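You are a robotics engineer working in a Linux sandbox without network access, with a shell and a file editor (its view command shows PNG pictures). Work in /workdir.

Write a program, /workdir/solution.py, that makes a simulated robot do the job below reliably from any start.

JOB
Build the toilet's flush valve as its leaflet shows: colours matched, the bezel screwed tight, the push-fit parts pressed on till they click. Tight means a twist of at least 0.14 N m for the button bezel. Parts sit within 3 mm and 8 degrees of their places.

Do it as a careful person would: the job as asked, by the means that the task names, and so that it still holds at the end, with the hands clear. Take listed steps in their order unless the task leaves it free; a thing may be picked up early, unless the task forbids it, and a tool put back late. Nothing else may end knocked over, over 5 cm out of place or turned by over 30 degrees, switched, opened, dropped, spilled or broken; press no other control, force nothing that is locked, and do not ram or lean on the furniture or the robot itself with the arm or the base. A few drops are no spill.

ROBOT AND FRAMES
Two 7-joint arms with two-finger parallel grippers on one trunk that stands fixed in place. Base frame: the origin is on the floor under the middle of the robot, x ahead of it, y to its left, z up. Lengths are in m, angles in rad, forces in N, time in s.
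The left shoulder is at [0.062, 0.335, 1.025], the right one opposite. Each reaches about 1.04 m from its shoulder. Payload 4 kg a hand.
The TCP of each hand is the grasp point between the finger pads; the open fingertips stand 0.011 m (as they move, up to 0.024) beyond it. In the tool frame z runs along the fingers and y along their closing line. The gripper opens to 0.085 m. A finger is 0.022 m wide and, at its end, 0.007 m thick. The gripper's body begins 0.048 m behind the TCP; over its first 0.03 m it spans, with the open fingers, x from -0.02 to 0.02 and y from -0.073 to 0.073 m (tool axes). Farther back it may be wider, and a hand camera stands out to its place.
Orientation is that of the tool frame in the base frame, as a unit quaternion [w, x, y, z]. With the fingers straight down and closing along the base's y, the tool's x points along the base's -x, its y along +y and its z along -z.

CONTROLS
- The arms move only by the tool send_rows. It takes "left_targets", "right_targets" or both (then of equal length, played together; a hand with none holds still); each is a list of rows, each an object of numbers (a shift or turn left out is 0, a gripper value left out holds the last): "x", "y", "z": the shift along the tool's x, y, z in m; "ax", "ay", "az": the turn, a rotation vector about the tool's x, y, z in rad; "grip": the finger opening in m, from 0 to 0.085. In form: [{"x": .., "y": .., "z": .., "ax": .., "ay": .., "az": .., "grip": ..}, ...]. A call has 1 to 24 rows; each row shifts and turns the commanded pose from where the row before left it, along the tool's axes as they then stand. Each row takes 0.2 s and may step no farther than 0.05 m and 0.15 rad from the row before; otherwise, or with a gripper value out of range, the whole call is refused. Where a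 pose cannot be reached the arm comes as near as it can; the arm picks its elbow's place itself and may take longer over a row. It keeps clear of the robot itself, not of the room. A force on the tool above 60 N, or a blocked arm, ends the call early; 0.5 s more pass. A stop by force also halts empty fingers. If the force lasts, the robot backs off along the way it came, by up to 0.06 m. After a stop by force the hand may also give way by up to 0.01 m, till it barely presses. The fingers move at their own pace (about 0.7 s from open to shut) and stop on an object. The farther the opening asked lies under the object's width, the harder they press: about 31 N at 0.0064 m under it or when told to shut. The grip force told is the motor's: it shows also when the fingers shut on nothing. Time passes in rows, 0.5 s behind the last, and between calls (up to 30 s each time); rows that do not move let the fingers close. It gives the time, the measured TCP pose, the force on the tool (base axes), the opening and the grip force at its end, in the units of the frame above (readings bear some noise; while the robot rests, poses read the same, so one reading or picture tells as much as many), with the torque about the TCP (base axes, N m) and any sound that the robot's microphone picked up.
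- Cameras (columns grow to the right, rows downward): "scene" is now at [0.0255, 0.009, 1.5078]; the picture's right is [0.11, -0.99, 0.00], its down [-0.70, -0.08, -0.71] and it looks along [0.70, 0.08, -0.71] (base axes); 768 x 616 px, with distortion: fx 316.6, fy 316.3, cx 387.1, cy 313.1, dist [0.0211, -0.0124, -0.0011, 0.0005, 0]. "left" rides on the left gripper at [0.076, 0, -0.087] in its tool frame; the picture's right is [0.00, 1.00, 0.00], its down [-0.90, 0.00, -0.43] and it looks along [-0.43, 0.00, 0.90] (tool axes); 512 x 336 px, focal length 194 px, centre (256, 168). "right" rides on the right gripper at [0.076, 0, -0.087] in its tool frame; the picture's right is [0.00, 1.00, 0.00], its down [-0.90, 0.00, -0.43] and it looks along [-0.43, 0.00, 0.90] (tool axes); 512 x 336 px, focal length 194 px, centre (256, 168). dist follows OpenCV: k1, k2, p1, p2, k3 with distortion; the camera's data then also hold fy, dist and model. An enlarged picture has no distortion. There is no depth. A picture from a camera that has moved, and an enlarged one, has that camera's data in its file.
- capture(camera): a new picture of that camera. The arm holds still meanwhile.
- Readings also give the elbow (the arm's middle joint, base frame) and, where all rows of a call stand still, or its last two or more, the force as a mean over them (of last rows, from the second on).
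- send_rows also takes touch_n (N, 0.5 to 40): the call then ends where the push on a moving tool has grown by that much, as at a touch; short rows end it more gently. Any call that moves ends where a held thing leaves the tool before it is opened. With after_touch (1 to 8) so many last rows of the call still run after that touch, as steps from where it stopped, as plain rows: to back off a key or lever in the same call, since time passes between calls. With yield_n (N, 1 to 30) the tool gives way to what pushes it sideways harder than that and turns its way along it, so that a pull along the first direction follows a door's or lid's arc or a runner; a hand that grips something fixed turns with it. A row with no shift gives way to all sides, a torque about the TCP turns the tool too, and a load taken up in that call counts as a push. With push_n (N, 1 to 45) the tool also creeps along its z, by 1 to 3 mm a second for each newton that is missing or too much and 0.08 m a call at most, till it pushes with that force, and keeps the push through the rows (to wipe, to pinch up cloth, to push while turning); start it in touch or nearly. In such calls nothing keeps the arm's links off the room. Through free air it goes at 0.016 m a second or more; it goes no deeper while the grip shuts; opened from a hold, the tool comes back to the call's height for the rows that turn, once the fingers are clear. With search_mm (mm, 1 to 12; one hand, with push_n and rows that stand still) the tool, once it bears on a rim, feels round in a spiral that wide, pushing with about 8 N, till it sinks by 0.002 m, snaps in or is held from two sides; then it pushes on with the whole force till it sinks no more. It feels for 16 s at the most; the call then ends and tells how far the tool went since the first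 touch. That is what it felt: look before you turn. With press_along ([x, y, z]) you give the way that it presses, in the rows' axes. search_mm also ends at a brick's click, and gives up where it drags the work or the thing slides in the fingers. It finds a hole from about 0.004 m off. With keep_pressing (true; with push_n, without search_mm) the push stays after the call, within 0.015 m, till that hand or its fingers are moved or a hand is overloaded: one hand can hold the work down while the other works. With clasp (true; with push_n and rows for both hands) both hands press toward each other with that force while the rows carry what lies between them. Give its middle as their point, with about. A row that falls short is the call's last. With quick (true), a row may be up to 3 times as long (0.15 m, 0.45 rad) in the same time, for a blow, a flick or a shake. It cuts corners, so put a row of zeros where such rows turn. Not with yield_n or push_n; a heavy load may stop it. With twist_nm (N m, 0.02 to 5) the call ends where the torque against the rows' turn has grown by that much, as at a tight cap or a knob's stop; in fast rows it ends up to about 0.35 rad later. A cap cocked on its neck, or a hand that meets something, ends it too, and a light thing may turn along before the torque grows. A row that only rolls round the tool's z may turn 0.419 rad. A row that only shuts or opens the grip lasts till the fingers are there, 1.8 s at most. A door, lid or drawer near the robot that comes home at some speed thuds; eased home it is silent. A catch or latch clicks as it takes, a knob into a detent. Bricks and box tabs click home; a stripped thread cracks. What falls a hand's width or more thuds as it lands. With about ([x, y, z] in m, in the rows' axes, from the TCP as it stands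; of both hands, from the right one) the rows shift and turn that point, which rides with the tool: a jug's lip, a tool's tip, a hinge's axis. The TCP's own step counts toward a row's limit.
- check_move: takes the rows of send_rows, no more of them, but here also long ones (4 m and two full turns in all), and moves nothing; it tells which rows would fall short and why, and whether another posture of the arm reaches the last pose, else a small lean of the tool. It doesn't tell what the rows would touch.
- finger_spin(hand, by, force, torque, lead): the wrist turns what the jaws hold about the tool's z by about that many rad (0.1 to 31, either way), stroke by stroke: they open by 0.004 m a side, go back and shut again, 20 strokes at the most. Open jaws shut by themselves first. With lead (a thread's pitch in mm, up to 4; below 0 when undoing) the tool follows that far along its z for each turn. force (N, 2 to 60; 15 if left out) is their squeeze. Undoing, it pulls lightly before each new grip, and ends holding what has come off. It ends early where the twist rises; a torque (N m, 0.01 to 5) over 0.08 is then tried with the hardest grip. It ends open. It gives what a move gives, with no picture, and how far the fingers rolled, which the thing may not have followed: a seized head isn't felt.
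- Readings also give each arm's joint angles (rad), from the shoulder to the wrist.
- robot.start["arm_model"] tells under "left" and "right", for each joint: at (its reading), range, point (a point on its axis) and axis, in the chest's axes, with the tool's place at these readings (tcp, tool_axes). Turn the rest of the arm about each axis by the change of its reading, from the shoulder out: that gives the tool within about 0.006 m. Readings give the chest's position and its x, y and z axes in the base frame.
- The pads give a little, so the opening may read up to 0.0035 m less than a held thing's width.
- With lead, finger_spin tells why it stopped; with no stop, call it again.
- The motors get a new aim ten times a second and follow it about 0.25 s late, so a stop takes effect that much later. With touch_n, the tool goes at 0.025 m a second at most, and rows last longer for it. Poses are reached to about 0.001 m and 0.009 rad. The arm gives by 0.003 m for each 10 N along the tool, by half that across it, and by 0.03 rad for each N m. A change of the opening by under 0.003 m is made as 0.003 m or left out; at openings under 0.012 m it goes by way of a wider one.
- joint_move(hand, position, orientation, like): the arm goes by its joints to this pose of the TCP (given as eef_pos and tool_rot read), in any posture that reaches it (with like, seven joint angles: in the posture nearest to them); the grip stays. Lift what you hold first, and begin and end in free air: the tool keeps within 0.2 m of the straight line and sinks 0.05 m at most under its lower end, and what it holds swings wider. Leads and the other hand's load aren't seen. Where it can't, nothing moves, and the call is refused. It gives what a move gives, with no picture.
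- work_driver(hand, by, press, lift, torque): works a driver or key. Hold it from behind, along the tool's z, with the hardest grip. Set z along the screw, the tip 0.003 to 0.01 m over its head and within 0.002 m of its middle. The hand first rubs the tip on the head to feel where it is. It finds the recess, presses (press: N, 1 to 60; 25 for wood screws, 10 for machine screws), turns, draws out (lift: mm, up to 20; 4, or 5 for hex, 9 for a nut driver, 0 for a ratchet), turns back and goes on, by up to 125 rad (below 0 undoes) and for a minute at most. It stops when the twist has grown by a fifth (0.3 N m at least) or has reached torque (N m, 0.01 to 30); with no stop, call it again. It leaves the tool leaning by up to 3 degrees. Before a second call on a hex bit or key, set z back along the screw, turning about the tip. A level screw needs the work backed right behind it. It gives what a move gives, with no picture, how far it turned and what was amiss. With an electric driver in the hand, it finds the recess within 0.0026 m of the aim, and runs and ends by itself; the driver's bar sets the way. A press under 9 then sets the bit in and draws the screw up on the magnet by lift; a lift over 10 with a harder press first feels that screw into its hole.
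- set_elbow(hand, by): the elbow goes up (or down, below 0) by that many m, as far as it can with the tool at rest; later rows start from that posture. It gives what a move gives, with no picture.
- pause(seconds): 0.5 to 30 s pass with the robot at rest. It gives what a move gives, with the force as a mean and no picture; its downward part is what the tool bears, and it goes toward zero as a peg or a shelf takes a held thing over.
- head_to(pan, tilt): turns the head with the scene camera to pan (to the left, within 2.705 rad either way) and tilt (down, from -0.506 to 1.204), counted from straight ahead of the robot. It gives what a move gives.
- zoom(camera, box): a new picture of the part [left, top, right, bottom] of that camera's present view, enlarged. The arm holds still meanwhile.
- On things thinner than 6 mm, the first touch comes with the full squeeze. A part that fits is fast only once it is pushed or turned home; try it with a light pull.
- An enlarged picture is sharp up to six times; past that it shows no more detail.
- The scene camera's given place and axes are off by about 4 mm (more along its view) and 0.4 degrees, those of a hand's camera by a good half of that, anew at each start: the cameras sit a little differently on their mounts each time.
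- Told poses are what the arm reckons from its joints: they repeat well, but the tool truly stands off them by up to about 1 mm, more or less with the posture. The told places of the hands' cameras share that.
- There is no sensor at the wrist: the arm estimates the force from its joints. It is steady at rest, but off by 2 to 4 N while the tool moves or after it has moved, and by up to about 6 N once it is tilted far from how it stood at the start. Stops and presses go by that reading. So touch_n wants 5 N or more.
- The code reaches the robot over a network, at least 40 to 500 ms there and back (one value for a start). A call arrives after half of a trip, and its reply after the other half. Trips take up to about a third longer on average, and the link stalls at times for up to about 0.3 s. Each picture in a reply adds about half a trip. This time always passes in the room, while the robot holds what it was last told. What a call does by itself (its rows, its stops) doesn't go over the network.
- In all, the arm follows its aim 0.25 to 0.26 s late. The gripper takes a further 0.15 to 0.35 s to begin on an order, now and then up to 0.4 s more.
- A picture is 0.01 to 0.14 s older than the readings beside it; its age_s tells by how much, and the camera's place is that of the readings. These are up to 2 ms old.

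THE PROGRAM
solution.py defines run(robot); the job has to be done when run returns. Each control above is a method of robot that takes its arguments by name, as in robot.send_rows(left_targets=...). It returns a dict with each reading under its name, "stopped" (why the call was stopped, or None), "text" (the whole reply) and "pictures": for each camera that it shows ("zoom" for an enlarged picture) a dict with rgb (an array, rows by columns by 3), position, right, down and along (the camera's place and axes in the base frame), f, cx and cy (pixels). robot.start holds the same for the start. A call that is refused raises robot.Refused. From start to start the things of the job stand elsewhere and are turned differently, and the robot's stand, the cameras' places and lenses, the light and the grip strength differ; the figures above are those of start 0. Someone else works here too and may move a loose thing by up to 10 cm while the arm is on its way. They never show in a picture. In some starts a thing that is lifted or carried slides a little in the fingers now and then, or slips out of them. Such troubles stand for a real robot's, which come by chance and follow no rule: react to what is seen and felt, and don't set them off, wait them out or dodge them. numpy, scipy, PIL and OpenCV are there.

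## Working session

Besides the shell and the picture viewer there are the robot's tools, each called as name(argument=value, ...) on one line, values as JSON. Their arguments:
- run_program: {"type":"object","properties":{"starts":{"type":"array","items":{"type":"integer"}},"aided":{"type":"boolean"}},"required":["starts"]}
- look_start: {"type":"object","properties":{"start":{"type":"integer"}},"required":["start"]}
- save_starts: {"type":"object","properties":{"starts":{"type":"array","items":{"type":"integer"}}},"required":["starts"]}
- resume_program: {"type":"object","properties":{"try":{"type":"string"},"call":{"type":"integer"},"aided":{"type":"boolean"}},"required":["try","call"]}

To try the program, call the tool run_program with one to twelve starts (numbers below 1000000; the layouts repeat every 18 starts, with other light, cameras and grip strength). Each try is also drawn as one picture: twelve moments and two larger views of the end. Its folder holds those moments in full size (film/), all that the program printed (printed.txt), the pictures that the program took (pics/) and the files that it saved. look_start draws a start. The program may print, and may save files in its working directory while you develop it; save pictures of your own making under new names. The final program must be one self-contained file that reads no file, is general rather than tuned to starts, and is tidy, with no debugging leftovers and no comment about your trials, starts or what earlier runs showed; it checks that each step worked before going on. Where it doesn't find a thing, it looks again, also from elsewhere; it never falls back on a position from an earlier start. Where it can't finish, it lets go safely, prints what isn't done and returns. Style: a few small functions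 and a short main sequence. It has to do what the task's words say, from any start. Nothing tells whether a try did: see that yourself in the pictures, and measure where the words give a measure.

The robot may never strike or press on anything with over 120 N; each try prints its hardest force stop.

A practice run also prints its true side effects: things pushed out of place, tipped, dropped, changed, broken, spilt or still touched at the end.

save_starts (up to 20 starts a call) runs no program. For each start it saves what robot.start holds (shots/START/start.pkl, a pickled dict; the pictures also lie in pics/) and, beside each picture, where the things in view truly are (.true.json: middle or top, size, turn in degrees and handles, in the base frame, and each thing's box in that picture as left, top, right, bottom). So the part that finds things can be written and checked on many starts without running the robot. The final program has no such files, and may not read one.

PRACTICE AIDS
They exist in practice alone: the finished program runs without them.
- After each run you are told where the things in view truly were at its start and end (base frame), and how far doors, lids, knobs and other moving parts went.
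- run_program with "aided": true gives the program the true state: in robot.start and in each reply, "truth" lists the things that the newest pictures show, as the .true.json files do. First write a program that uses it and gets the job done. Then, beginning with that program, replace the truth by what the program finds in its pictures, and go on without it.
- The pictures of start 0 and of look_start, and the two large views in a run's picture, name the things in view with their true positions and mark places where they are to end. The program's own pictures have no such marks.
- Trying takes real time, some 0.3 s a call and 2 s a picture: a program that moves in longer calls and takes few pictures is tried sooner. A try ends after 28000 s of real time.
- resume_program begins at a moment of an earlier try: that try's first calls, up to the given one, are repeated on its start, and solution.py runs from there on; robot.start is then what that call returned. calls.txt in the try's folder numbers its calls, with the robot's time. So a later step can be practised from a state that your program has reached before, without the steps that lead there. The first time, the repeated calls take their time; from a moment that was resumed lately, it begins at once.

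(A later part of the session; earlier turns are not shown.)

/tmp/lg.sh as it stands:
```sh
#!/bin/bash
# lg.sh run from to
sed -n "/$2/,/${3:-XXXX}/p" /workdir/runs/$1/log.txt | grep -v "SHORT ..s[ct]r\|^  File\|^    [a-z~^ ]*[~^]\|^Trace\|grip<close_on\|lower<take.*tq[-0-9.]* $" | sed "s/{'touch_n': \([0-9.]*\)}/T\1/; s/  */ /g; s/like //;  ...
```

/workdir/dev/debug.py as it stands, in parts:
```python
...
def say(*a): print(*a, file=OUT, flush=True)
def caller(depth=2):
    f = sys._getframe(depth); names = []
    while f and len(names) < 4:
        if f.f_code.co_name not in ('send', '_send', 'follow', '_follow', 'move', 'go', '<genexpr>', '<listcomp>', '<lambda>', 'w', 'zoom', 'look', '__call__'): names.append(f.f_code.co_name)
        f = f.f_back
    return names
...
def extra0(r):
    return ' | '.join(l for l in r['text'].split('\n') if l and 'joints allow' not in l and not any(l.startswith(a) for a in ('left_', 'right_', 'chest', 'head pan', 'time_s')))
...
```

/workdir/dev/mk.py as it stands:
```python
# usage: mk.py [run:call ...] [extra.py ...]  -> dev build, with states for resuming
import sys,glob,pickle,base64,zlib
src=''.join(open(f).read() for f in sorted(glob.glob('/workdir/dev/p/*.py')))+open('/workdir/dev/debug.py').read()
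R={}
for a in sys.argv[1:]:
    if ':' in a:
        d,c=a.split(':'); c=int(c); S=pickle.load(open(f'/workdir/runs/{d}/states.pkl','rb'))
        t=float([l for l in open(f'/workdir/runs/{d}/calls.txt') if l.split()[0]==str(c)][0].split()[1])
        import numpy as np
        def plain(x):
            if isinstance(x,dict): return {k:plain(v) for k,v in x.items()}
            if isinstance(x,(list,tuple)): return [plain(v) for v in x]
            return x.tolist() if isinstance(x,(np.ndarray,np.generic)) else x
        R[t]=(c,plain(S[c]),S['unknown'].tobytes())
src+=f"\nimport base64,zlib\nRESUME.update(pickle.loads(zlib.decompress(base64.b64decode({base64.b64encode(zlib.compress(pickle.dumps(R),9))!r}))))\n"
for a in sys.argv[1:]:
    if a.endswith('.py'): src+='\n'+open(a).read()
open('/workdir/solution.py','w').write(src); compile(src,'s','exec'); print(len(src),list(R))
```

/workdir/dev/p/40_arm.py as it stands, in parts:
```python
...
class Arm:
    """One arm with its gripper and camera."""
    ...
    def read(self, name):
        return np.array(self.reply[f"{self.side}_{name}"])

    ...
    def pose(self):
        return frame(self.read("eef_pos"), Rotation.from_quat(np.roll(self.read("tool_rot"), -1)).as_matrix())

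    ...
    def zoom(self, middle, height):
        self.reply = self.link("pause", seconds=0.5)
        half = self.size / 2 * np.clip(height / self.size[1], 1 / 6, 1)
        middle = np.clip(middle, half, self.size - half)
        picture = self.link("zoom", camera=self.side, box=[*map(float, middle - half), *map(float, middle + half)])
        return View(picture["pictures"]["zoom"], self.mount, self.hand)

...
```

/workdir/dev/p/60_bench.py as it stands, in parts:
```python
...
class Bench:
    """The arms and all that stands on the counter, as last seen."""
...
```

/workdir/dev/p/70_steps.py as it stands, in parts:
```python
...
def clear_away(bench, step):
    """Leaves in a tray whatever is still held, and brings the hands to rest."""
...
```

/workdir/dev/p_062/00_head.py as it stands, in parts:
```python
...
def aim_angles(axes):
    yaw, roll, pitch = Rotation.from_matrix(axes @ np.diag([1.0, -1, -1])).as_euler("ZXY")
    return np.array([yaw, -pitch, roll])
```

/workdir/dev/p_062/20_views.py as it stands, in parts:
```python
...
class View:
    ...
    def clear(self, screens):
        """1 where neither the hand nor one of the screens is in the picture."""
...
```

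```bash
cd /workdir; /tmp/lg.sh 075_start13 "== funnel" XXXX 250 | grep -v "see_seated.* 0\.[012]\|see_load\|line_up\|unwind" | cut -c1-230 | head -120
```

```text
== funnel call 855 cpu 255
 plan 0.1 right aim[-0.52 0.3 -0. ] flaw 0.0 w0.042 
 pic174 look_over funnel 0.84 moved [ 0.5 -0.3 0. ] err[-0.1 0.7 -0.4] tilt 0.0/0
 plan 0.1 right aim[-0.35 0.3 0. ] flaw 0.0 w0.042 
 pic175 look_over funnel 0.86 moved [0.1 0.3 0. ] err[ 0. 1. -0.4] tilt 0.0/0
 pic177 see_jig jig 0.65 moved [-0.6 -0.3 -0. ] err[-1.3 0.8 0. ] tilt 0.0/0 yaw -175.1/-175.0
 slide_on seated z156.3 aim[ 0.44 0.3 -0.02] mouth 10
 [881] t1528 lower<slide_on T10 z155.0 w42.1 f[ 2.1 -2.1 3.3] 
 in: True off [ 0.6 -0.1 -1.2]
 [891] PRESS press_in_grip 6(1,-4)z-0.7 10(0,-3)z-0.8 13(2,-4)z-0.9 16(1,-3)z-1.0 19(0,-4)z-1.1 19(0,-5)z-3.3 19(3,-2)z-5.4 19(2,-2)z-8.4 20(1,-2)z-11.5 3(1,-2)z-11.4
 pic179 see_jig jig 0.60 moved [-0. 0.5 0. ] err[-0.7 1.1 0. ] tilt 0.0/0 yaw -175.2/-175.0
 rise -1.1
 touch left [ 71. 1. 181.] [-0. 0.1 0. ] strain 0.0 crowd [0.]
 [903] t1558 lower<press_on_top T6.0 z173.4 w33.5 f[-1.7 0.8 2.7] 
 [913] PRESS press_on_top 6(-3,1)z-0.1 11(-4,2)z-0.3 14(-2,2)z0.1 18(-3,2)z0.0 21(-2,2)z-0.4 24(-3,3)z-1.1 29(-4,4)z-1.1 31(-3,6)z-4.0 34(-2,4)z-3.2 2(-0,-1)z-3.7
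 pic181 see_jig jig 0.63 moved [ 0.1 -0.4 0. ] err[-0.6 0.6 0. ] tilt 0.0/0 yaw -175.2/-175.0
 rise -0.2
 plan 0.0 left aim[-0.09 0.15 0. ] flaw 0.0 w0.042 
 pic183 look_over funnel 0.77 moved [ 1.5 -1.2 -0. ] err[ 0.2 -0.2 1.6] tilt 0.0/0
 plan 0.0 left aim[-0.96 0.15 0. ] flaw 0.0 w0.042 
 pic184 look_over funnel 0.75 moved [-0.6 -0.3 -0. ] err[-0.4 -0.5 1.6] tilt 0.0/0
 [934] t1605 lower<set_down T6.0 z49.9 w41.0 f[-2.1 -1.4 2.9] 
== tube call 936 cpu 274
 plan 2.3 right aim[ 2.7 -1.04 0. ] flaw 0.0 w0.028 RELAY
 pic185 look_over tube 0.73 moved [ 0.3 -0.4 0.2] err[-0. 0.5 -0.8] tilt 179.9/180
 plan 2.3 right aim[ 2.7 -1.04 -0. ] flaw 0.0 w0.028 RELAY
 pic186 look_over tube 0.63 moved [-0.1 -0. 0.1] err[-0.1 0.5 -0.6] tilt 179.8/180
 touch left [106. 52. 46.] [1.4 0.5 0. ] strain 0.31 crowd [1.3]
 SHORT ['pull_off', 'pull_off'] left [ 0. -0.1 12. ] 0.32 [ 0.674 0.995 -0.185 0.932 0.555 1.55 -2.302] 
 TROUBLE 964 ['pull_off', 'pull_off', 'take'] it does not come off
 PULL -1(-3,-1)z340.2 -0(-1,-1)z55.0 -0(-1,0)z50.6 -0(-2,-0)z50.6 4(0,-4)z92.4 4(0,-4)z92.4 4(0,-5)z92.4 4(0,-5)z92.4 4(0,-5)z92.4 4(0,-5)z92.4 4(0,-5)z92.4 4(0,-5)z92.4 4(0,-5)z92.4 4(0,-5)z92.4
 pic205 see_jig jig 0.59 moved [0.1 0. 0. ] err[-0.7 0.3 0. ] tilt 0.0/0 yaw -154.7/-155.0
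 TROUBLE 1039 ['see_seated', 'inspect', 'inspect'] it does not show on its seat
 pic207 see_jig jig 0.57 moved [0.1 0.3 0. ] err[-0.6 0.6 0. ] tilt 0.0/0 yaw -154.7/-155.0
 TROUBLE 1044 ['see_seated', 'inspect', 'inspect'] it does not show on its seat
 pic209 see_jig jig 0.56 moved [-0.3 -0.5 0. ] err[-0.9 0.1 0. ] tilt 0.0/0 yaw -154.9/-155.0
 pic210 see_seated tube 0.40 moved [ 0.3 0.5 14.8] err[ 2. 6.7 10.8] tilt 6.6/171
 TROUBLE 1049 ['see_seated', 'inspect', 'inspect'] it does not show on its seat
 TROUBLE 1049 ['inspect', 'inspect', 'look_again'] it is not on the jig
 stock err[-0.9 0.1 0. ] tilt 0.0/0 yaw -154.9/-155.0 ['tube err[ 249.4 -387.6 -65.6] tilt 88.4/171']
== tube call 1049 cpu 364
 TROUBLE 1051 ['plan', 'plan', 'take'] it is out of reach
 pic229 see_jig jig 0.56 moved [0.6 0.2 0. ] err[-0.2 0.4 0. ] tilt 0.0/0 yaw -154.7/-155.0
 TROUBLE 1116 ['see_seated', 'inspect', 'inspect'] it does not show on its seat
 pic231 see_jig jig 0.61 moved [-0.5 -0.1 -0. ] err[-0.7 0.3 0. ] tilt 0.0/0 yaw -154.8/-155.0
 TROUBLE 1121 ['see_seated', 'inspect', 'inspect'] it does not show on its seat
 pic233 see_jig jig 0.55 moved [-0.5 -0.1 0. ] err[-1.2 0.2 0. ] tilt 0.0/0 yaw -154.8/-155.0
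 pic234 see_seated tube 0.62 moved [ 0.5 -3.5 6.5] err[1.9 2.7 2.5] tilt 11.6/171
 rise 6.5
 stock err[-1.2 0.2 0. ] tilt 0.0/0 yaw -154.8/-155.0 []
== tube call 1126 cpu 416
 pic235 see_jig jig 0.57 moved [0.9 0.2 0. ] err[-0.3 0.4 0. ] tilt 0.0/0 yaw -154.7/-155.0
 TROUBLE 1131 ['see_seated', 'inspect', 'inspect'] it does not show on its seat
 pic237 see_jig jig 0.59 moved [-0.3 -0.1 -0. ] err[-0.7 0.2 0. ] tilt 0.0/0 yaw -154.7/-155.0
 pic238 see_seated tube 0.48 moved [-2.4 -1.4 -0.7] err[-0.4 4.7 -4.6] tilt 11.7/171
 rise -0.7
 touch left [ 73. 5. 156.] [-0.17 0.1 0. ] strain 0.0 crowd [0.]
 [1140] t2035 lower<press_on_top T6.0 z152.0 w20.5 f[-0.4 -1.1 -0.3] TOUCH row 8
 [1151] PRESS press_on_top 1(0,-1)z-0.4 5(0,-0)z-1.0 8(-0,-1)z-2.2 9(0,-2)z-4.7 12(1,1)z-4.5 15(1,0)z-5.0 18(2,-0)z-5.6 9(0,2)z-16.9 13(-0,3)z-17.0 17(-4,2)z-17.6SNAP 4(-2,2)z-15.1
 [1152] t2047 press_on_top<do z161.3 w20.2 f[-0.5 -0.1 -0.7] heard: pop | stopped in row 1 (left hand): the held thing left the tool
 pic239 see_jig jig 0.62 moved [ 0.2 -1.3 0. ] err[-0.5 -0. 0. ] tilt 0.0/0 yaw -155.0/-155.0
 rise 0.9
 TROUBLE 1158 ['do', 'do', 'do'] it does not click
 pic259 see_jig jig 0.63 moved [0.3 0.9 0. ] err[-0.7 1.6 0. ] tilt 0.0/0 yaw -155.0/-155.0
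 rise -0.3
 stock err[-0.7 1.6 0. ] tilt 0.0/0 yaw -155.0/-155.0 []
== tube call 1226 cpu 469
 pic261 see_jig jig 0.60 moved [ 0.4 -0.6 0. ] err[-0.2 0.9 0. ] tilt 0.0/0 yaw -154.5/-155.0
 rise 0.2
 touch left [ 73. 5. 156.] [-0.17 0.1 0. ] strain 0.0 crowd [0.]
 [1235] t2205 lower<press_on_top T6.0 z151.9 w19.4 f[-0.3 -0.7 -0.5] TOUCH row 8
 [1241] PRESS press_on_top 2(-0,-1)z-0.2 6(-1,-1)z-0.6 10(-1,-0)z-0.8 14(-0,-1)z-0.9 18(-3,1)z-1.6SNAP 3(-2,-1)z-1.3
 pic263 see_jig jig 0.63 moved [-0.2 -0.3 -0. ] err[-0.4 0.6 0. ] tilt 0.0/0 yaw -154.4/-155.0
 rise 0.1
== funnel call 1248 cpu 472
 plan 0.0 left aim[-0.35 0.15 -0. ] flaw 0.0 w0.042 
 pic265 look_over funnel 0.80 moved [0.1 0. 0. ] err[-0.5 0.6 -0.4] tilt 0.0/0
 plan 0.0 left aim[-0.7 0.15 -0. ] flaw 0.0 w0.042 
 pic266 look_over funnel 0.78 moved [ 0.2 -0.2 0. ] err[-0.3 0.4 -0.4] tilt 0.0/0
 pic268 see_jig jig 0.58 moved [-0.5 0.1 -0. ] err[-0.9 0.7 0. ] tilt 0.0/0 yaw -154.5/-155.0
 slide_on seated z156.7 aim[-0.43 0.16 -0. ] mouth 10
 [1275] t2268 lower<slide_on T10 z155.1 w40.7 f[-0.6 -0.7 -0.3] 
 in: True off [ 0.3 0.2 -1.6]
 [1284] PRESS press_in_grip 4(-1,0)z0.0 7(-2,-0)z0.0 11(-2,-0)z0.0 15(-3,0)z-0.1 14(0,-1)z-4.1 18(-2,1)z-4.2 19(-1,0)z-5.8 13(-0,-1)z-13.2 -0(1,-2)z-13.0
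 pic270 see_jig jig 0.58 moved [-0.1 -0.1 -0. ] err[-0.7 0.4 0. ] tilt 0.0/0 yaw -154.7/-155.0
 rise -0.7
 touch left [ 75. 7. 181.] [-0.52 0.1 0. ] strain 0.0 crowd [0.]
 [1295] t2293 lower<press_on_top T6.0 z173.5 w33.1 f[-0.7 1.1 4.2] 
 [1305] PRESS press_on_top 6(-1,1)z-0.1 10(-2,2)z-0.2 14(-2,1)z-0.3 18(-2,1)z-0.1 21(-2,1)z-0.1 24(-2,2)z-0.2 28(-3,2)z-0.2 31(-2,2)z-0.3 35(-2,1)z-0.4 4(-2,-0)z0.3
 [1306] t2304 press_on_top<do z184.9 w33.1 f[ 0.3 0.5 -1.7] stopped in row 1 (left hand): the held thing left the tool
 pic272 see_jig jig 0.57 moved [-0. 0.2 -0. ] err[-0.7 0.6 0. ] tilt 0.0/0 yaw -154.6/-155.0
 rise -0.8
 plan 0.0 left aim[-0.78 0.15 0. ] flaw 0.0 w0.042 
 pic274 look_over funnel 0.78 moved [ 0.3 -0.1 -0. ] err[0.4 0.2 1.6] tilt 0.0/0
 plan 0.0 left aim[-0.78 0.15 0. ] flaw 0.0 w0.042 
 pic275 look_over funnel 0.68 moved [ 0.1 -0.3 -0. ] err[ 0.4 -0.2 1.6] tilt 0.0/0
 [1327] t2340 lower<set_down T6.0 z50.8 w41.8 f[-1.1 0.1 1.5] 
== tube call 1329 cpu 490
 plan 2.3 right aim[ 2.54 -1.04 -0. ] flaw 0.0 w0.028 RELAY
 pic276 look_over tube 0.80 moved [ 0.2 -0.3 0.2] err[ 0.3 -0.1 -0.8] tilt 179.9/180
 plan 2.3 right aim[ 2.54 -1.04 -0. ] flaw 0.0 w0.028 RELAY
 pic277 look_over tube 0.69 moved [-0.2 -0.1 0. ] err[ 0.1 -0.1 -0.8] tilt 179.8/180
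 touch left [101. 42. 45.] [ 1.57 0.1 -0. ] strain 0.24 crowd [1.3]
 SHORT ['pull_off', 'pull_off'] left [-0.1 0.1 11.9] 0.23 [ 0.433 0.988 -0.55 0.965 0.536 1.365 -2.487] 
 SHORT ['pull_off', 'pull_off'] left [ -0.4 -0.2 -12.1] 0.37 [ 0.445 0.976 -0.545 0.913 0.517 1.435 -2.461] 
 PULL -1(-1,1)z339.3 -1(-0,1)z53.9 -1(1,0)z41.3 17(-4,4)z41.2 3(0,-4)z92.8 1(1,-2)z92.8 1(-0,-2)z96.2POP -2(0,-0)z62.4 -1(-0,-0)z341.1
 [1357] t2422 lower<set_down T6.0 z36.9 w28.8 f[ 2.7 -1.5 4.4] TOUCH row 8
 plan 3.0 right aim[ 1.57 -0.52 0. ] flaw 0.0 w0.028 
 pic278 look_over tube 0.37 moved [-2.3 1.4 -0.3] err[ 0.2 1. -0.2] tilt 90.3/90
 plan 3.3 right aim[ 1.54 -0.38 -0. ] flaw 0.0 w0.028 
 pic279 look_over tube 0.69 moved [-1.6 -0.1 0. ] err[-1.4 0.9 -0.2] tilt 90.2/90
 pic281 see_jig jig 0.61 moved [-0.8 0.4 -0. ] err[-1.5 1. 0. ] tilt 0.0/0 yaw -154.6/-155.0
 slide_on seated z76.2 aim[-0.78 1.2 0. ] mouth 16
 [1387] t2480 lower<slide_on T10 z78.3 w28.1 f[-2.6 -4.5 8.6] 
 in: True off [-0.1 0.5 2.1]
 [1391] PRESS press_in_grip 14(-5,-5)z0.0 17(-4,-5)z-0.3 21(-3,-4)z-1.3SNAP 9(-3,-3)z-1.2
 pic283 see_jig jig 0.60 moved [0.2 0.4 0. ] err[-0.8 1.1 0. ] tilt 0.0/0 yaw -154.7/-155.0
 rise -0.1
== funnel call 1398 cpu 517
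 plan 0.0 left aim[0.17 0.15 0. ] flaw 0.0 w0.042 
```

```bash
cd /workdir; awk '$1>=946 && $1<=978' runs/075_start13/calls.txt | cut -c1-260; grep -n "SHORT\|TROUBLE 964" -A0 runs/075_start13/log.txt | sed -n 1,12p | cut -c1-420; ls runs/075_start13 runs/075_start13/film
```

```text
946 1640.7 s pause
947 1640.9 s zoom
948 1642.6 s send_rows
949 1647.9 s send_rows
950 1650.4 s send_rows
951 1656.8 s send_rows
952 1659.5 s send_rows
953 1661.7 s send_rows
954 1663.2 s send_rows
955 1665.0 s send_rows
956 1666.0 s send_rows
957 1666.8 s send_rows
958 1667.7 s send_rows
959 1668.6 s send_rows
960 1669.5 s send_rows
961 1670.4 s send_rows
962 1671.3 s send_rows
963 1672.2 s send_rows
964 1673.6 s send_rows
965 1674.9 s send_rows
966 1676.1 s send_rows
967 1682.1 s send_rows
968 1683.6 s send_rows
969 1686.2 s joint_move
970 1687.5 s send_rows
971 1688.7 s send_rows
972 1694.7 s send_rows
973 1696.8 s send_rows
974 1698.5 s joint_move
975 1700.4 s send_rows
976 1703.7 s send_rows
977 1705.0 s pause
978 1705.2 s zoom
353:    SHORT ['pull_off', 'pull_off'] left [ 0.  -0.1 12. ] 0.32 [ 0.674  0.995 -0.185  0.932  0.555  1.55  -2.302] 
354:  TROUBLE 964 ['pull_off', 'pull_off', 'take'] it does not come off
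--
449:    SHORT ['pull_off', 'pull_off'] left [-0.1  0.1 11.9] 0.23 [ 0.433  0.988 -0.55   0.965  0.536  1.365 -2.487] 
450:    SHORT ['pull_off', 'pull_off'] left [ -0.4  -0.2 -12.1] 0.37 [ 0.445  0.976 -0.545  0.913  0.517  1.435 -2.461] 
runs/075_start13:
calls.txt
film
film.png
log.txt
pics
pics.pkl
printed.txt
solution.py
states.pkl

runs/075_start13/film:
00_0s.png
01_55s.png
02_126s.png
03_244s.png
04_389s.png
05_594s.png
06_904s.png
07_1114s.png
08_1376s.png
09_1695s.png
10_2124s.png
11_2568s.png
```

View /workdir/runs/075_start13/film.png

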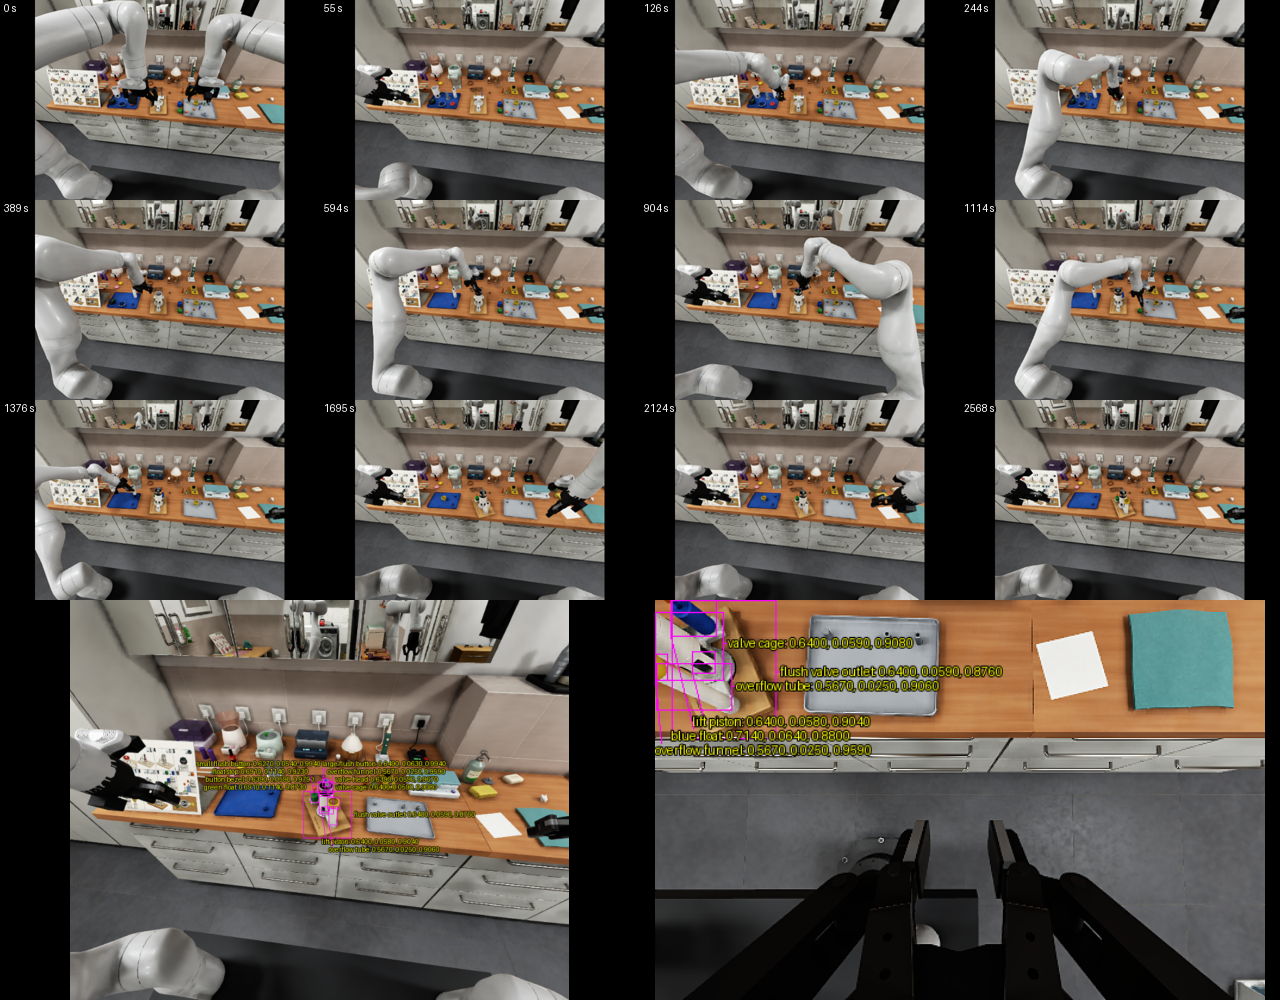

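```bash
cd /workdir; cat > dev/verbose.py <<'EOF'
_send4 = Arm.send; V = [0]
def send4(self, rows, **k):
    ok = _send4(self, rows, **k)
    if V[0]:
        r = self.link.robot.r.capture(camera='scene'); T = {t['name']: t for t in r.get('truth') or r['pictures']['scene'].get('truth') or []}
        z = self.link.robot.r.zoom(camera='scene', box=[280, 180, 520, 372]); cv2.imwrite(f'z{CALLS[0]}.png', z['pictures']['zoom']['rgb'][..., ::-1])
        say(f"   V[{CALLS[0]}] {'<'.join(caller()[:2])} {self.side} n{len(rows)} {self.pose[:3, 3].round(3)} {aim_angles(self.pose[:3, :3]).round(2)} w{self.opening:.3f} f{self.read('ft_force').round(0)} jig{[(T[n]['centre'], T[n]['yaw']) for n in ('flush valve outlet',) if n in T]} {extra0(self.reply)[:300]}")
    return ok
Arm.send = send4
_pull4 = pull_off
def pull_off(bench, step, plan):
    V[0] = 1; _pull4(bench, step, plan)
_acq4 = Bench.get_acquainted
def acq4(b): _acq4(b); b.link.clicks = 1
Bench.get_acquainted = acq4
class Stop(BaseException): pass
def look_again(bench, step):
    clear_away(bench, step); V[0] = 0; bench.todo.clear(); raise Stop
_run4 = run
def run(robot):
    with suppress(Stop): _run4(robot)
EOF
python dev/mk.py 075_start13:936 dev/verbose.py
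```

```text
126061 [1607.3]
```

resume_program(try="075_start13", call=936, aided=true)

```text
start 13: the program ran to its end; ended at 1749 s after 159 calls; force stops 0; side effects: none; picture: runs/076_start13/film.png
truly, at the start (base frame, m): flush valve outlet middle [0.661, 0.098, 0.876], turned -174.0 degrees; seal washer middle [0.631, 0.324, 0.843], turned -87.0 degrees; lift piston middle [0.702, 0.39, 0.873], turned 102.0 degrees; blue float middle [0.667, -0.083, 0.85], turned 108.0 degrees; blue push rod middle [0.637, -0.247, 0.852], turned 159.0 degrees; green float middle [0.597, -0.086, 0.843], turned 178.0 degrees; green push rod middle [0.691, -0.295, 0.852], turned -143.0 degrees; valve cage middle [0.723, 0.5, 0.882], turned -87.0 degrees; valve head middle [0.63, 0.511, 0.849], turned -83.0 degrees; button bezel middle [0.613, 0.411, 0.841], turned -85.0 degrees; overflow tube middle [0.733, 0.33, 0.879], turned -87.0 degrees; overflow funnel middle [0.691, -0.222, 0.85], turned 176.0 degrees; float stop middle [0.595, -0.141, 0.838], turned -24.0 degrees; float stop middle [0.629, -0.205, 0.838], turned 46.0 degrees; large flush button middle [0.582, -0.283, 0.842], turned 22.0 degrees; small flush button middle [0.582, -0.183, 0.842], turned 62.0 degrees
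truly, at the end (base frame, m): flush valve outlet middle [0.661, 0.098, 0.876], turned -175.0 degrees; lift piston middle [0.662, 0.098, 0.904], turned 99.0 degrees; blue float middle [0.733, 0.076, 0.88], turned 97.0 degrees; green float middle [0.728, 0.132, 0.873], turned -175.0 degrees; valve cage middle [0.661, 0.098, 0.908], turned -97.0 degrees; valve head middle [0.661, 0.099, 0.967], turned -178.0 degrees; button bezel middle [0.661, 0.099, 0.979], turned -110.0 degrees; overflow tube middle [0.581, 0.091, 0.906], turned 6.0 degrees; overflow funnel middle [0.676, 0.416, 0.85], turned -126.0 degrees; small flush button middle [0.647, 0.097, 0.994], turned 58.0 degrees; reading glasses middle [0.86, 0.15, 0.849], turned -78.0 degrees; rechargeable battery middle [0.85, -0.115, 0.853], turned -80.0 degrees; top centre bench drawer middle [0.75, 0.252, 0.682], slid to 0.0 (shut 0.0, open 0.38); rechargeable battery middle [0.83, -0.15, 0.853], turned -80.0 degrees; valve body tray middle [0.676, 0.412, 0.838], turned -87.0 degrees; valve fittings tray middle [0.653, -0.247, 0.84], turned -92.0 degrees
truly, parts that move: top centre bench drawer slides from 0 (shut) to 380 (open) mm: 0 at the start, 0 to 0 on the way, 0 at the end; battery tester test button slides from 0 (shut) to 3 (open) mm: -0 at the start, -0 to -0 on the way, -0 at the end
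tube: the left arm did not get there: out of reach
tube: the right arm did not get there: out of reach
tube: the right arm did not get there: out of reach
tube: the right arm did not get there: out of reach
tube: the right arm did not get there: out of reach
tube: the right arm did not get there: out of reach
tube: the right arm did not get there: out of reach
tube: the right arm did not get there: out of reach
clearing away: the right arm did not get there: out of reach
clearing away: the right arm did not get there: out of reach
clearing away: the right arm did not get there: out of reach
clearing away: the right arm did not get there: out of reach
clearing away: the right arm did not get there: out of reach
clearing away: the right arm did not get there: out of reach
clearing away: the right arm did not get there: out of reach
clearing away: the right arm did not get there: out of reach
Not done: tube, funnel.
MB 308 cpu 33 pics 2 last tube
```

```bash
cd /workdir; grep "V\[\|touch\|TROUBLE\|plan" runs/076_start13/log.txt | sed 's/  */ /g' | cut -c1-420 | head -50
```

```text
 plan 2.3 right aim[ 2.7 -1.04 0. ] flaw 0.0 w0.028 RELAY
 plan 2.3 right aim[ 2.7 -1.04 -0. ] flaw 0.0 w0.028 RELAY
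 [953] t1655 send4<lower {'touch_n': 6.0} z92.8 w34.6 f[ 0.3 -5. 3.3] tq0.54 
 touch left [61. 58. 44.] [-2.09 -0.8 0. ] strain 0.29 crowd [0.5]
 V[954] grip<pull_off left n1 [0.336 0.42 1.168] [0. 0.5 0. ] w0.000 f[-2. 0. 0.] jig[([0.661, 0.098, 0.876], -175.0)] 
 V[956] cross<pull_off left n37 [0.604 0.034 1.025] [-2.09 -0.8 0.05] w0.000 f[-2. 0. 1.] jig[([0.661, 0.098, 0.876], -175.0)] left hand out of reach, approached as far as the arm can: row 9 (row 9: the arm would meet the other arm; short by 0.024 m and 0.035 rad)
 TROUBLE 956 ['cross', 'pull_off', 'pull_off'] the left arm did not get there: out of reach
 V[957] grip<clear_away right n1 [0.568 0.098 0.921] [ 2.7 -1.04 -0. ] w0.040 f[-2. -5. 3.] jig[([0.661, 0.098, 0.876], -175.0)] 
 V[958] withdraw<clear_away right n5 [0.568 0.098 0.921] [ 2.7 -1.04 -0. ] w0.040 f[-2. -5. 3.] jig[([0.661, 0.098, 0.876], -175.0)] right hand out of reach, approached as far as the arm can: row 1 (row 1: the arm would meet the other arm; short by 0.013 m and 0.0 rad)
 TROUBLE 958 ['withdraw', 'clear_away', 'look_again'] the right arm did not get there: out of reach
 V[959] cross<park right n65 [0.568 0.098 0.921] [ 2.7 -1.04 -0. ] w0.040 f[-2. -5. 3.] jig[([0.661, 0.098, 0.876], -175.0)] right hand out of reach, approached as far as the arm can: row 1 (row 1: the arm would meet the other arm; short by 0.034 m and 0.0 rad)
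 TROUBLE 959 ['cross', 'park', 'clear_away'] the right arm did not get there: out of reach
 V[960] grip<clear_away right n1 [0.568 0.098 0.921] [ 2.7 -1.04 -0. ] w0.046 f[-2. -5. 3.] jig[([0.661, 0.098, 0.876], -175.0)] 
 V[961] withdraw<clear_away right n5 [0.568 0.098 0.921] [ 2.7 -1.04 -0. ] w0.046 f[-2. -5. 3.] jig[([0.661, 0.098, 0.876], -175.0)] right hand out of reach, approached as far as the arm can: row 1 (row 1: the arm would meet the other arm; short by 0.013 m and 0.0 rad)
 TROUBLE 961 ['withdraw', 'clear_away', 'look_again'] the right arm did not get there: out of reach
 V[962] cross<park right n65 [0.568 0.098 0.921] [ 2.7 -1.04 -0. ] w0.046 f[-2. -5. 3.] jig[([0.661, 0.098, 0.876], -175.0)] right hand out of reach, approached as far as the arm can: row 1 (row 1: the arm would meet the other arm; short by 0.034 m and 0.0 rad)
 TROUBLE 962 ['cross', 'park', 'clear_away'] the right arm did not get there: out of reach
 V[963] grip<clear_away right n1 [0.568 0.098 0.921] [ 2.7 -1.04 -0. ] w0.053 f[-2. -5. 3.] jig[([0.661, 0.098, 0.876], -175.0)] 
 V[964] withdraw<clear_away right n5 [0.568 0.098 0.921] [ 2.7 -1.04 -0. ] w0.053 f[-2. -5. 3.] jig[([0.661, 0.098, 0.876], -175.0)] right hand out of reach, approached as far as the arm can: row 1 (row 1: the arm would meet the other arm; short by 0.013 m and 0.0 rad)
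 TROUBLE 964 ['withdraw', 'clear_away', 'look_again'] the right arm did not get there: out of reach
 V[965] cross<park right n65 [0.568 0.098 0.921] [ 2.7 -1.04 -0. ] w0.053 f[-2. -5. 3.] jig[([0.661, 0.098, 0.876], -175.0)] right hand out of reach, approached as far as the arm can: row 1 (row 1: the arm would meet the other arm; short by 0.034 m and 0.0 rad)
 TROUBLE 965 ['cross', 'park', 'clear_away'] the right arm did not get there: out of reach
 V[966] grip<clear_away right n1 [0.568 0.098 0.921] [ 2.7 -1.04 -0. ] w0.058 f[-2. -5. 3.] jig[([0.661, 0.098, 0.876], -175.0)] 
 V[967] withdraw<clear_away right n2 [0.568 0.098 0.921] [ 2.7 -1.04 -0. ] w0.058 f[-2. -5. 3.] jig[([0.661, 0.098, 0.876], -175.0)] right hand out of reach, approached as far as the arm can: row 1 (row 1: the arm would meet the other arm; short by 0.01 m and 0.0 rad)
 TROUBLE 967 ['withdraw', 'clear_away', 'look_again'] the right arm did not get there: out of reach
 V[968] cross<park right n65 [0.568 0.098 0.921] [ 2.7 -1.04 -0. ] w0.058 f[-2. -5. 3.] jig[([0.661, 0.098, 0.876], -175.0)] right hand out of reach, approached as far as the arm can: row 1 (row 1: the arm would meet the other arm; short by 0.034 m and 0.0 rad)
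 TROUBLE 968 ['cross', 'park', 'clear_away'] the right arm did not get there: out of reach
 V[969] grip<clear_away right n1 [0.568 0.098 0.921] [ 2.7 -1.04 -0. ] w0.064 f[-2. -5. 3.] jig[([0.661, 0.098, 0.876], -175.0)] 
 V[970] withdraw<clear_away right n2 [0.568 0.098 0.921] [ 2.7 -1.04 -0. ] w0.064 f[-2. -5. 3.] jig[([0.661, 0.098, 0.876], -175.0)] right hand out of reach, approached as far as the arm can: row 1 (row 1: the arm would meet the other arm; short by 0.01 m and 0.0 rad)
 TROUBLE 970 ['withdraw', 'clear_away', 'look_again'] the right arm did not get there: out of reach
 V[971] cross<park right n65 [0.568 0.098 0.921] [ 2.7 -1.04 -0. ] w0.064 f[-2. -5. 3.] jig[([0.661, 0.098, 0.876], -175.0)] right hand out of reach, approached as far as the arm can: row 1 (row 1: the arm would meet the other arm; short by 0.034 m and 0.0 rad)
 TROUBLE 971 ['cross', 'park', 'clear_away'] the right arm did not get there: out of reach
 V[972] grip<clear_away right n1 [0.568 0.098 0.921] [ 2.7 -1.04 -0. ] w0.071 f[-2. -5. 3.] jig[([0.661, 0.098, 0.876], -175.0)] 
 V[973] withdraw<clear_away right n2 [0.568 0.098 0.921] [ 2.7 -1.04 -0. ] w0.071 f[-2. -5. 3.] jig[([0.661, 0.098, 0.876], -175.0)] right hand out of reach, approached as far as the arm can: row 1 (row 1: the arm would meet the other arm; short by 0.01 m and 0.0 rad)
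 TROUBLE 973 ['withdraw', 'clear_away', 'look_again'] the right arm did not get there: out of reach
 V[974] cross<park right n65 [0.568 0.098 0.921] [ 2.7 -1.04 -0. ] w0.071 f[-2. -5. 3.] jig[([0.661, 0.098, 0.876], -175.0)] right hand out of reach, approached as far as the arm can: row 1 (row 1: the arm would meet the other arm; short by 0.034 m and 0.0 rad)
 TROUBLE 974 ['cross', 'park', 'clear_away'] the right arm did not get there: out of reach
 V[975] grip<clear_away right n1 [0.568 0.098 0.921] [ 2.7 -1.04 -0. ] w0.076 f[-2. -5. 3.] jig[([0.661, 0.098, 0.876], -175.0)] 
 V[976] withdraw<clear_away right n2 [0.568 0.098 0.921] [ 2.7 -1.04 -0. ] w0.076 f[-2. -5. 3.] jig[([0.661, 0.098, 0.876], -175.0)] right hand out of reach, approached as far as the arm can: row 1 (row 1: the arm would meet the other arm; short by 0.01 m and 0.0 rad)
 TROUBLE 976 ['withdraw', 'clear_away', 'look_again'] the right arm did not get there: out of reach
 V[977] cross<park right n65 [0.568 0.098 0.921] [ 2.7 -1.04 -0. ] w0.076 f[-2. -5. 3.] jig[([0.661, 0.098, 0.876], -175.0)] right hand out of reach, approached as far as the arm can: row 1 (row 1: the arm would meet the other arm; short by 0.034 m and 0.0 rad)
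 TROUBLE 977 ['cross', 'park', 'clear_away'] the right arm did not get there: out of reach
 V[978] grip<clear_away right n1 [0.568 0.098 0.921] [ 2.7 -1.04 -0. ] w0.082 f[-2. -5. 3.] jig[([0.661, 0.098, 0.876], -175.0)] 
 V[979] withdraw<clear_away right n2 [0.568 0.098 0.921] [ 2.7 -1.04 -0. ] w0.082 f[-2. -5. 3.] jig[([0.661, 0.098, 0.876], -175.0)] right hand out of reach, approached as far as the arm can: row 1 (row 1: the arm would meet the other arm; short by 0.01 m and 0.0 rad)
 TROUBLE 979 ['withdraw', 'clear_away', 'persist'] the right arm did not get there: out of reach
 V[980] cross<park right n65 [0.568 0.098 0.921] [ 2.7 -1.04 -0. ] w0.082 f[-2. -5. 3.] jig[([0.661, 0.098, 0.876], -175.0)] right hand out of reach, approached as far as the arm can: row 1 (row 1: the arm would meet the other arm; short by 0.034 m and 0.0 rad)
 TROUBLE 980 ['cross', 'park', 'clear_away'] the right arm did not get there: out of reach
 V[981] grip<clear_away right n1 [0.568 0.098 0.921] [ 2.7 -1.04 -0. ] w0.085 f[-2. -5. 3.] jig[([0.661, 0.098, 0.876], -175.0)] 
 V[982] withdraw<clear_away right n2 [0.568 0.098 0.921] [ 2.7 -1.04 -0. ] w0.085 f[-2. -5. 3.] jig[([0.661, 0.098, 0.876], -175.0)] right hand out of reach, approached as far as the arm can: row 1 (row 1: the arm would meet the other arm; short by 0.01 m and 0.0 rad)
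 TROUBLE 982 ['withdraw', 'clear_away', 'persist'] the right arm did not get there: out of reach
```

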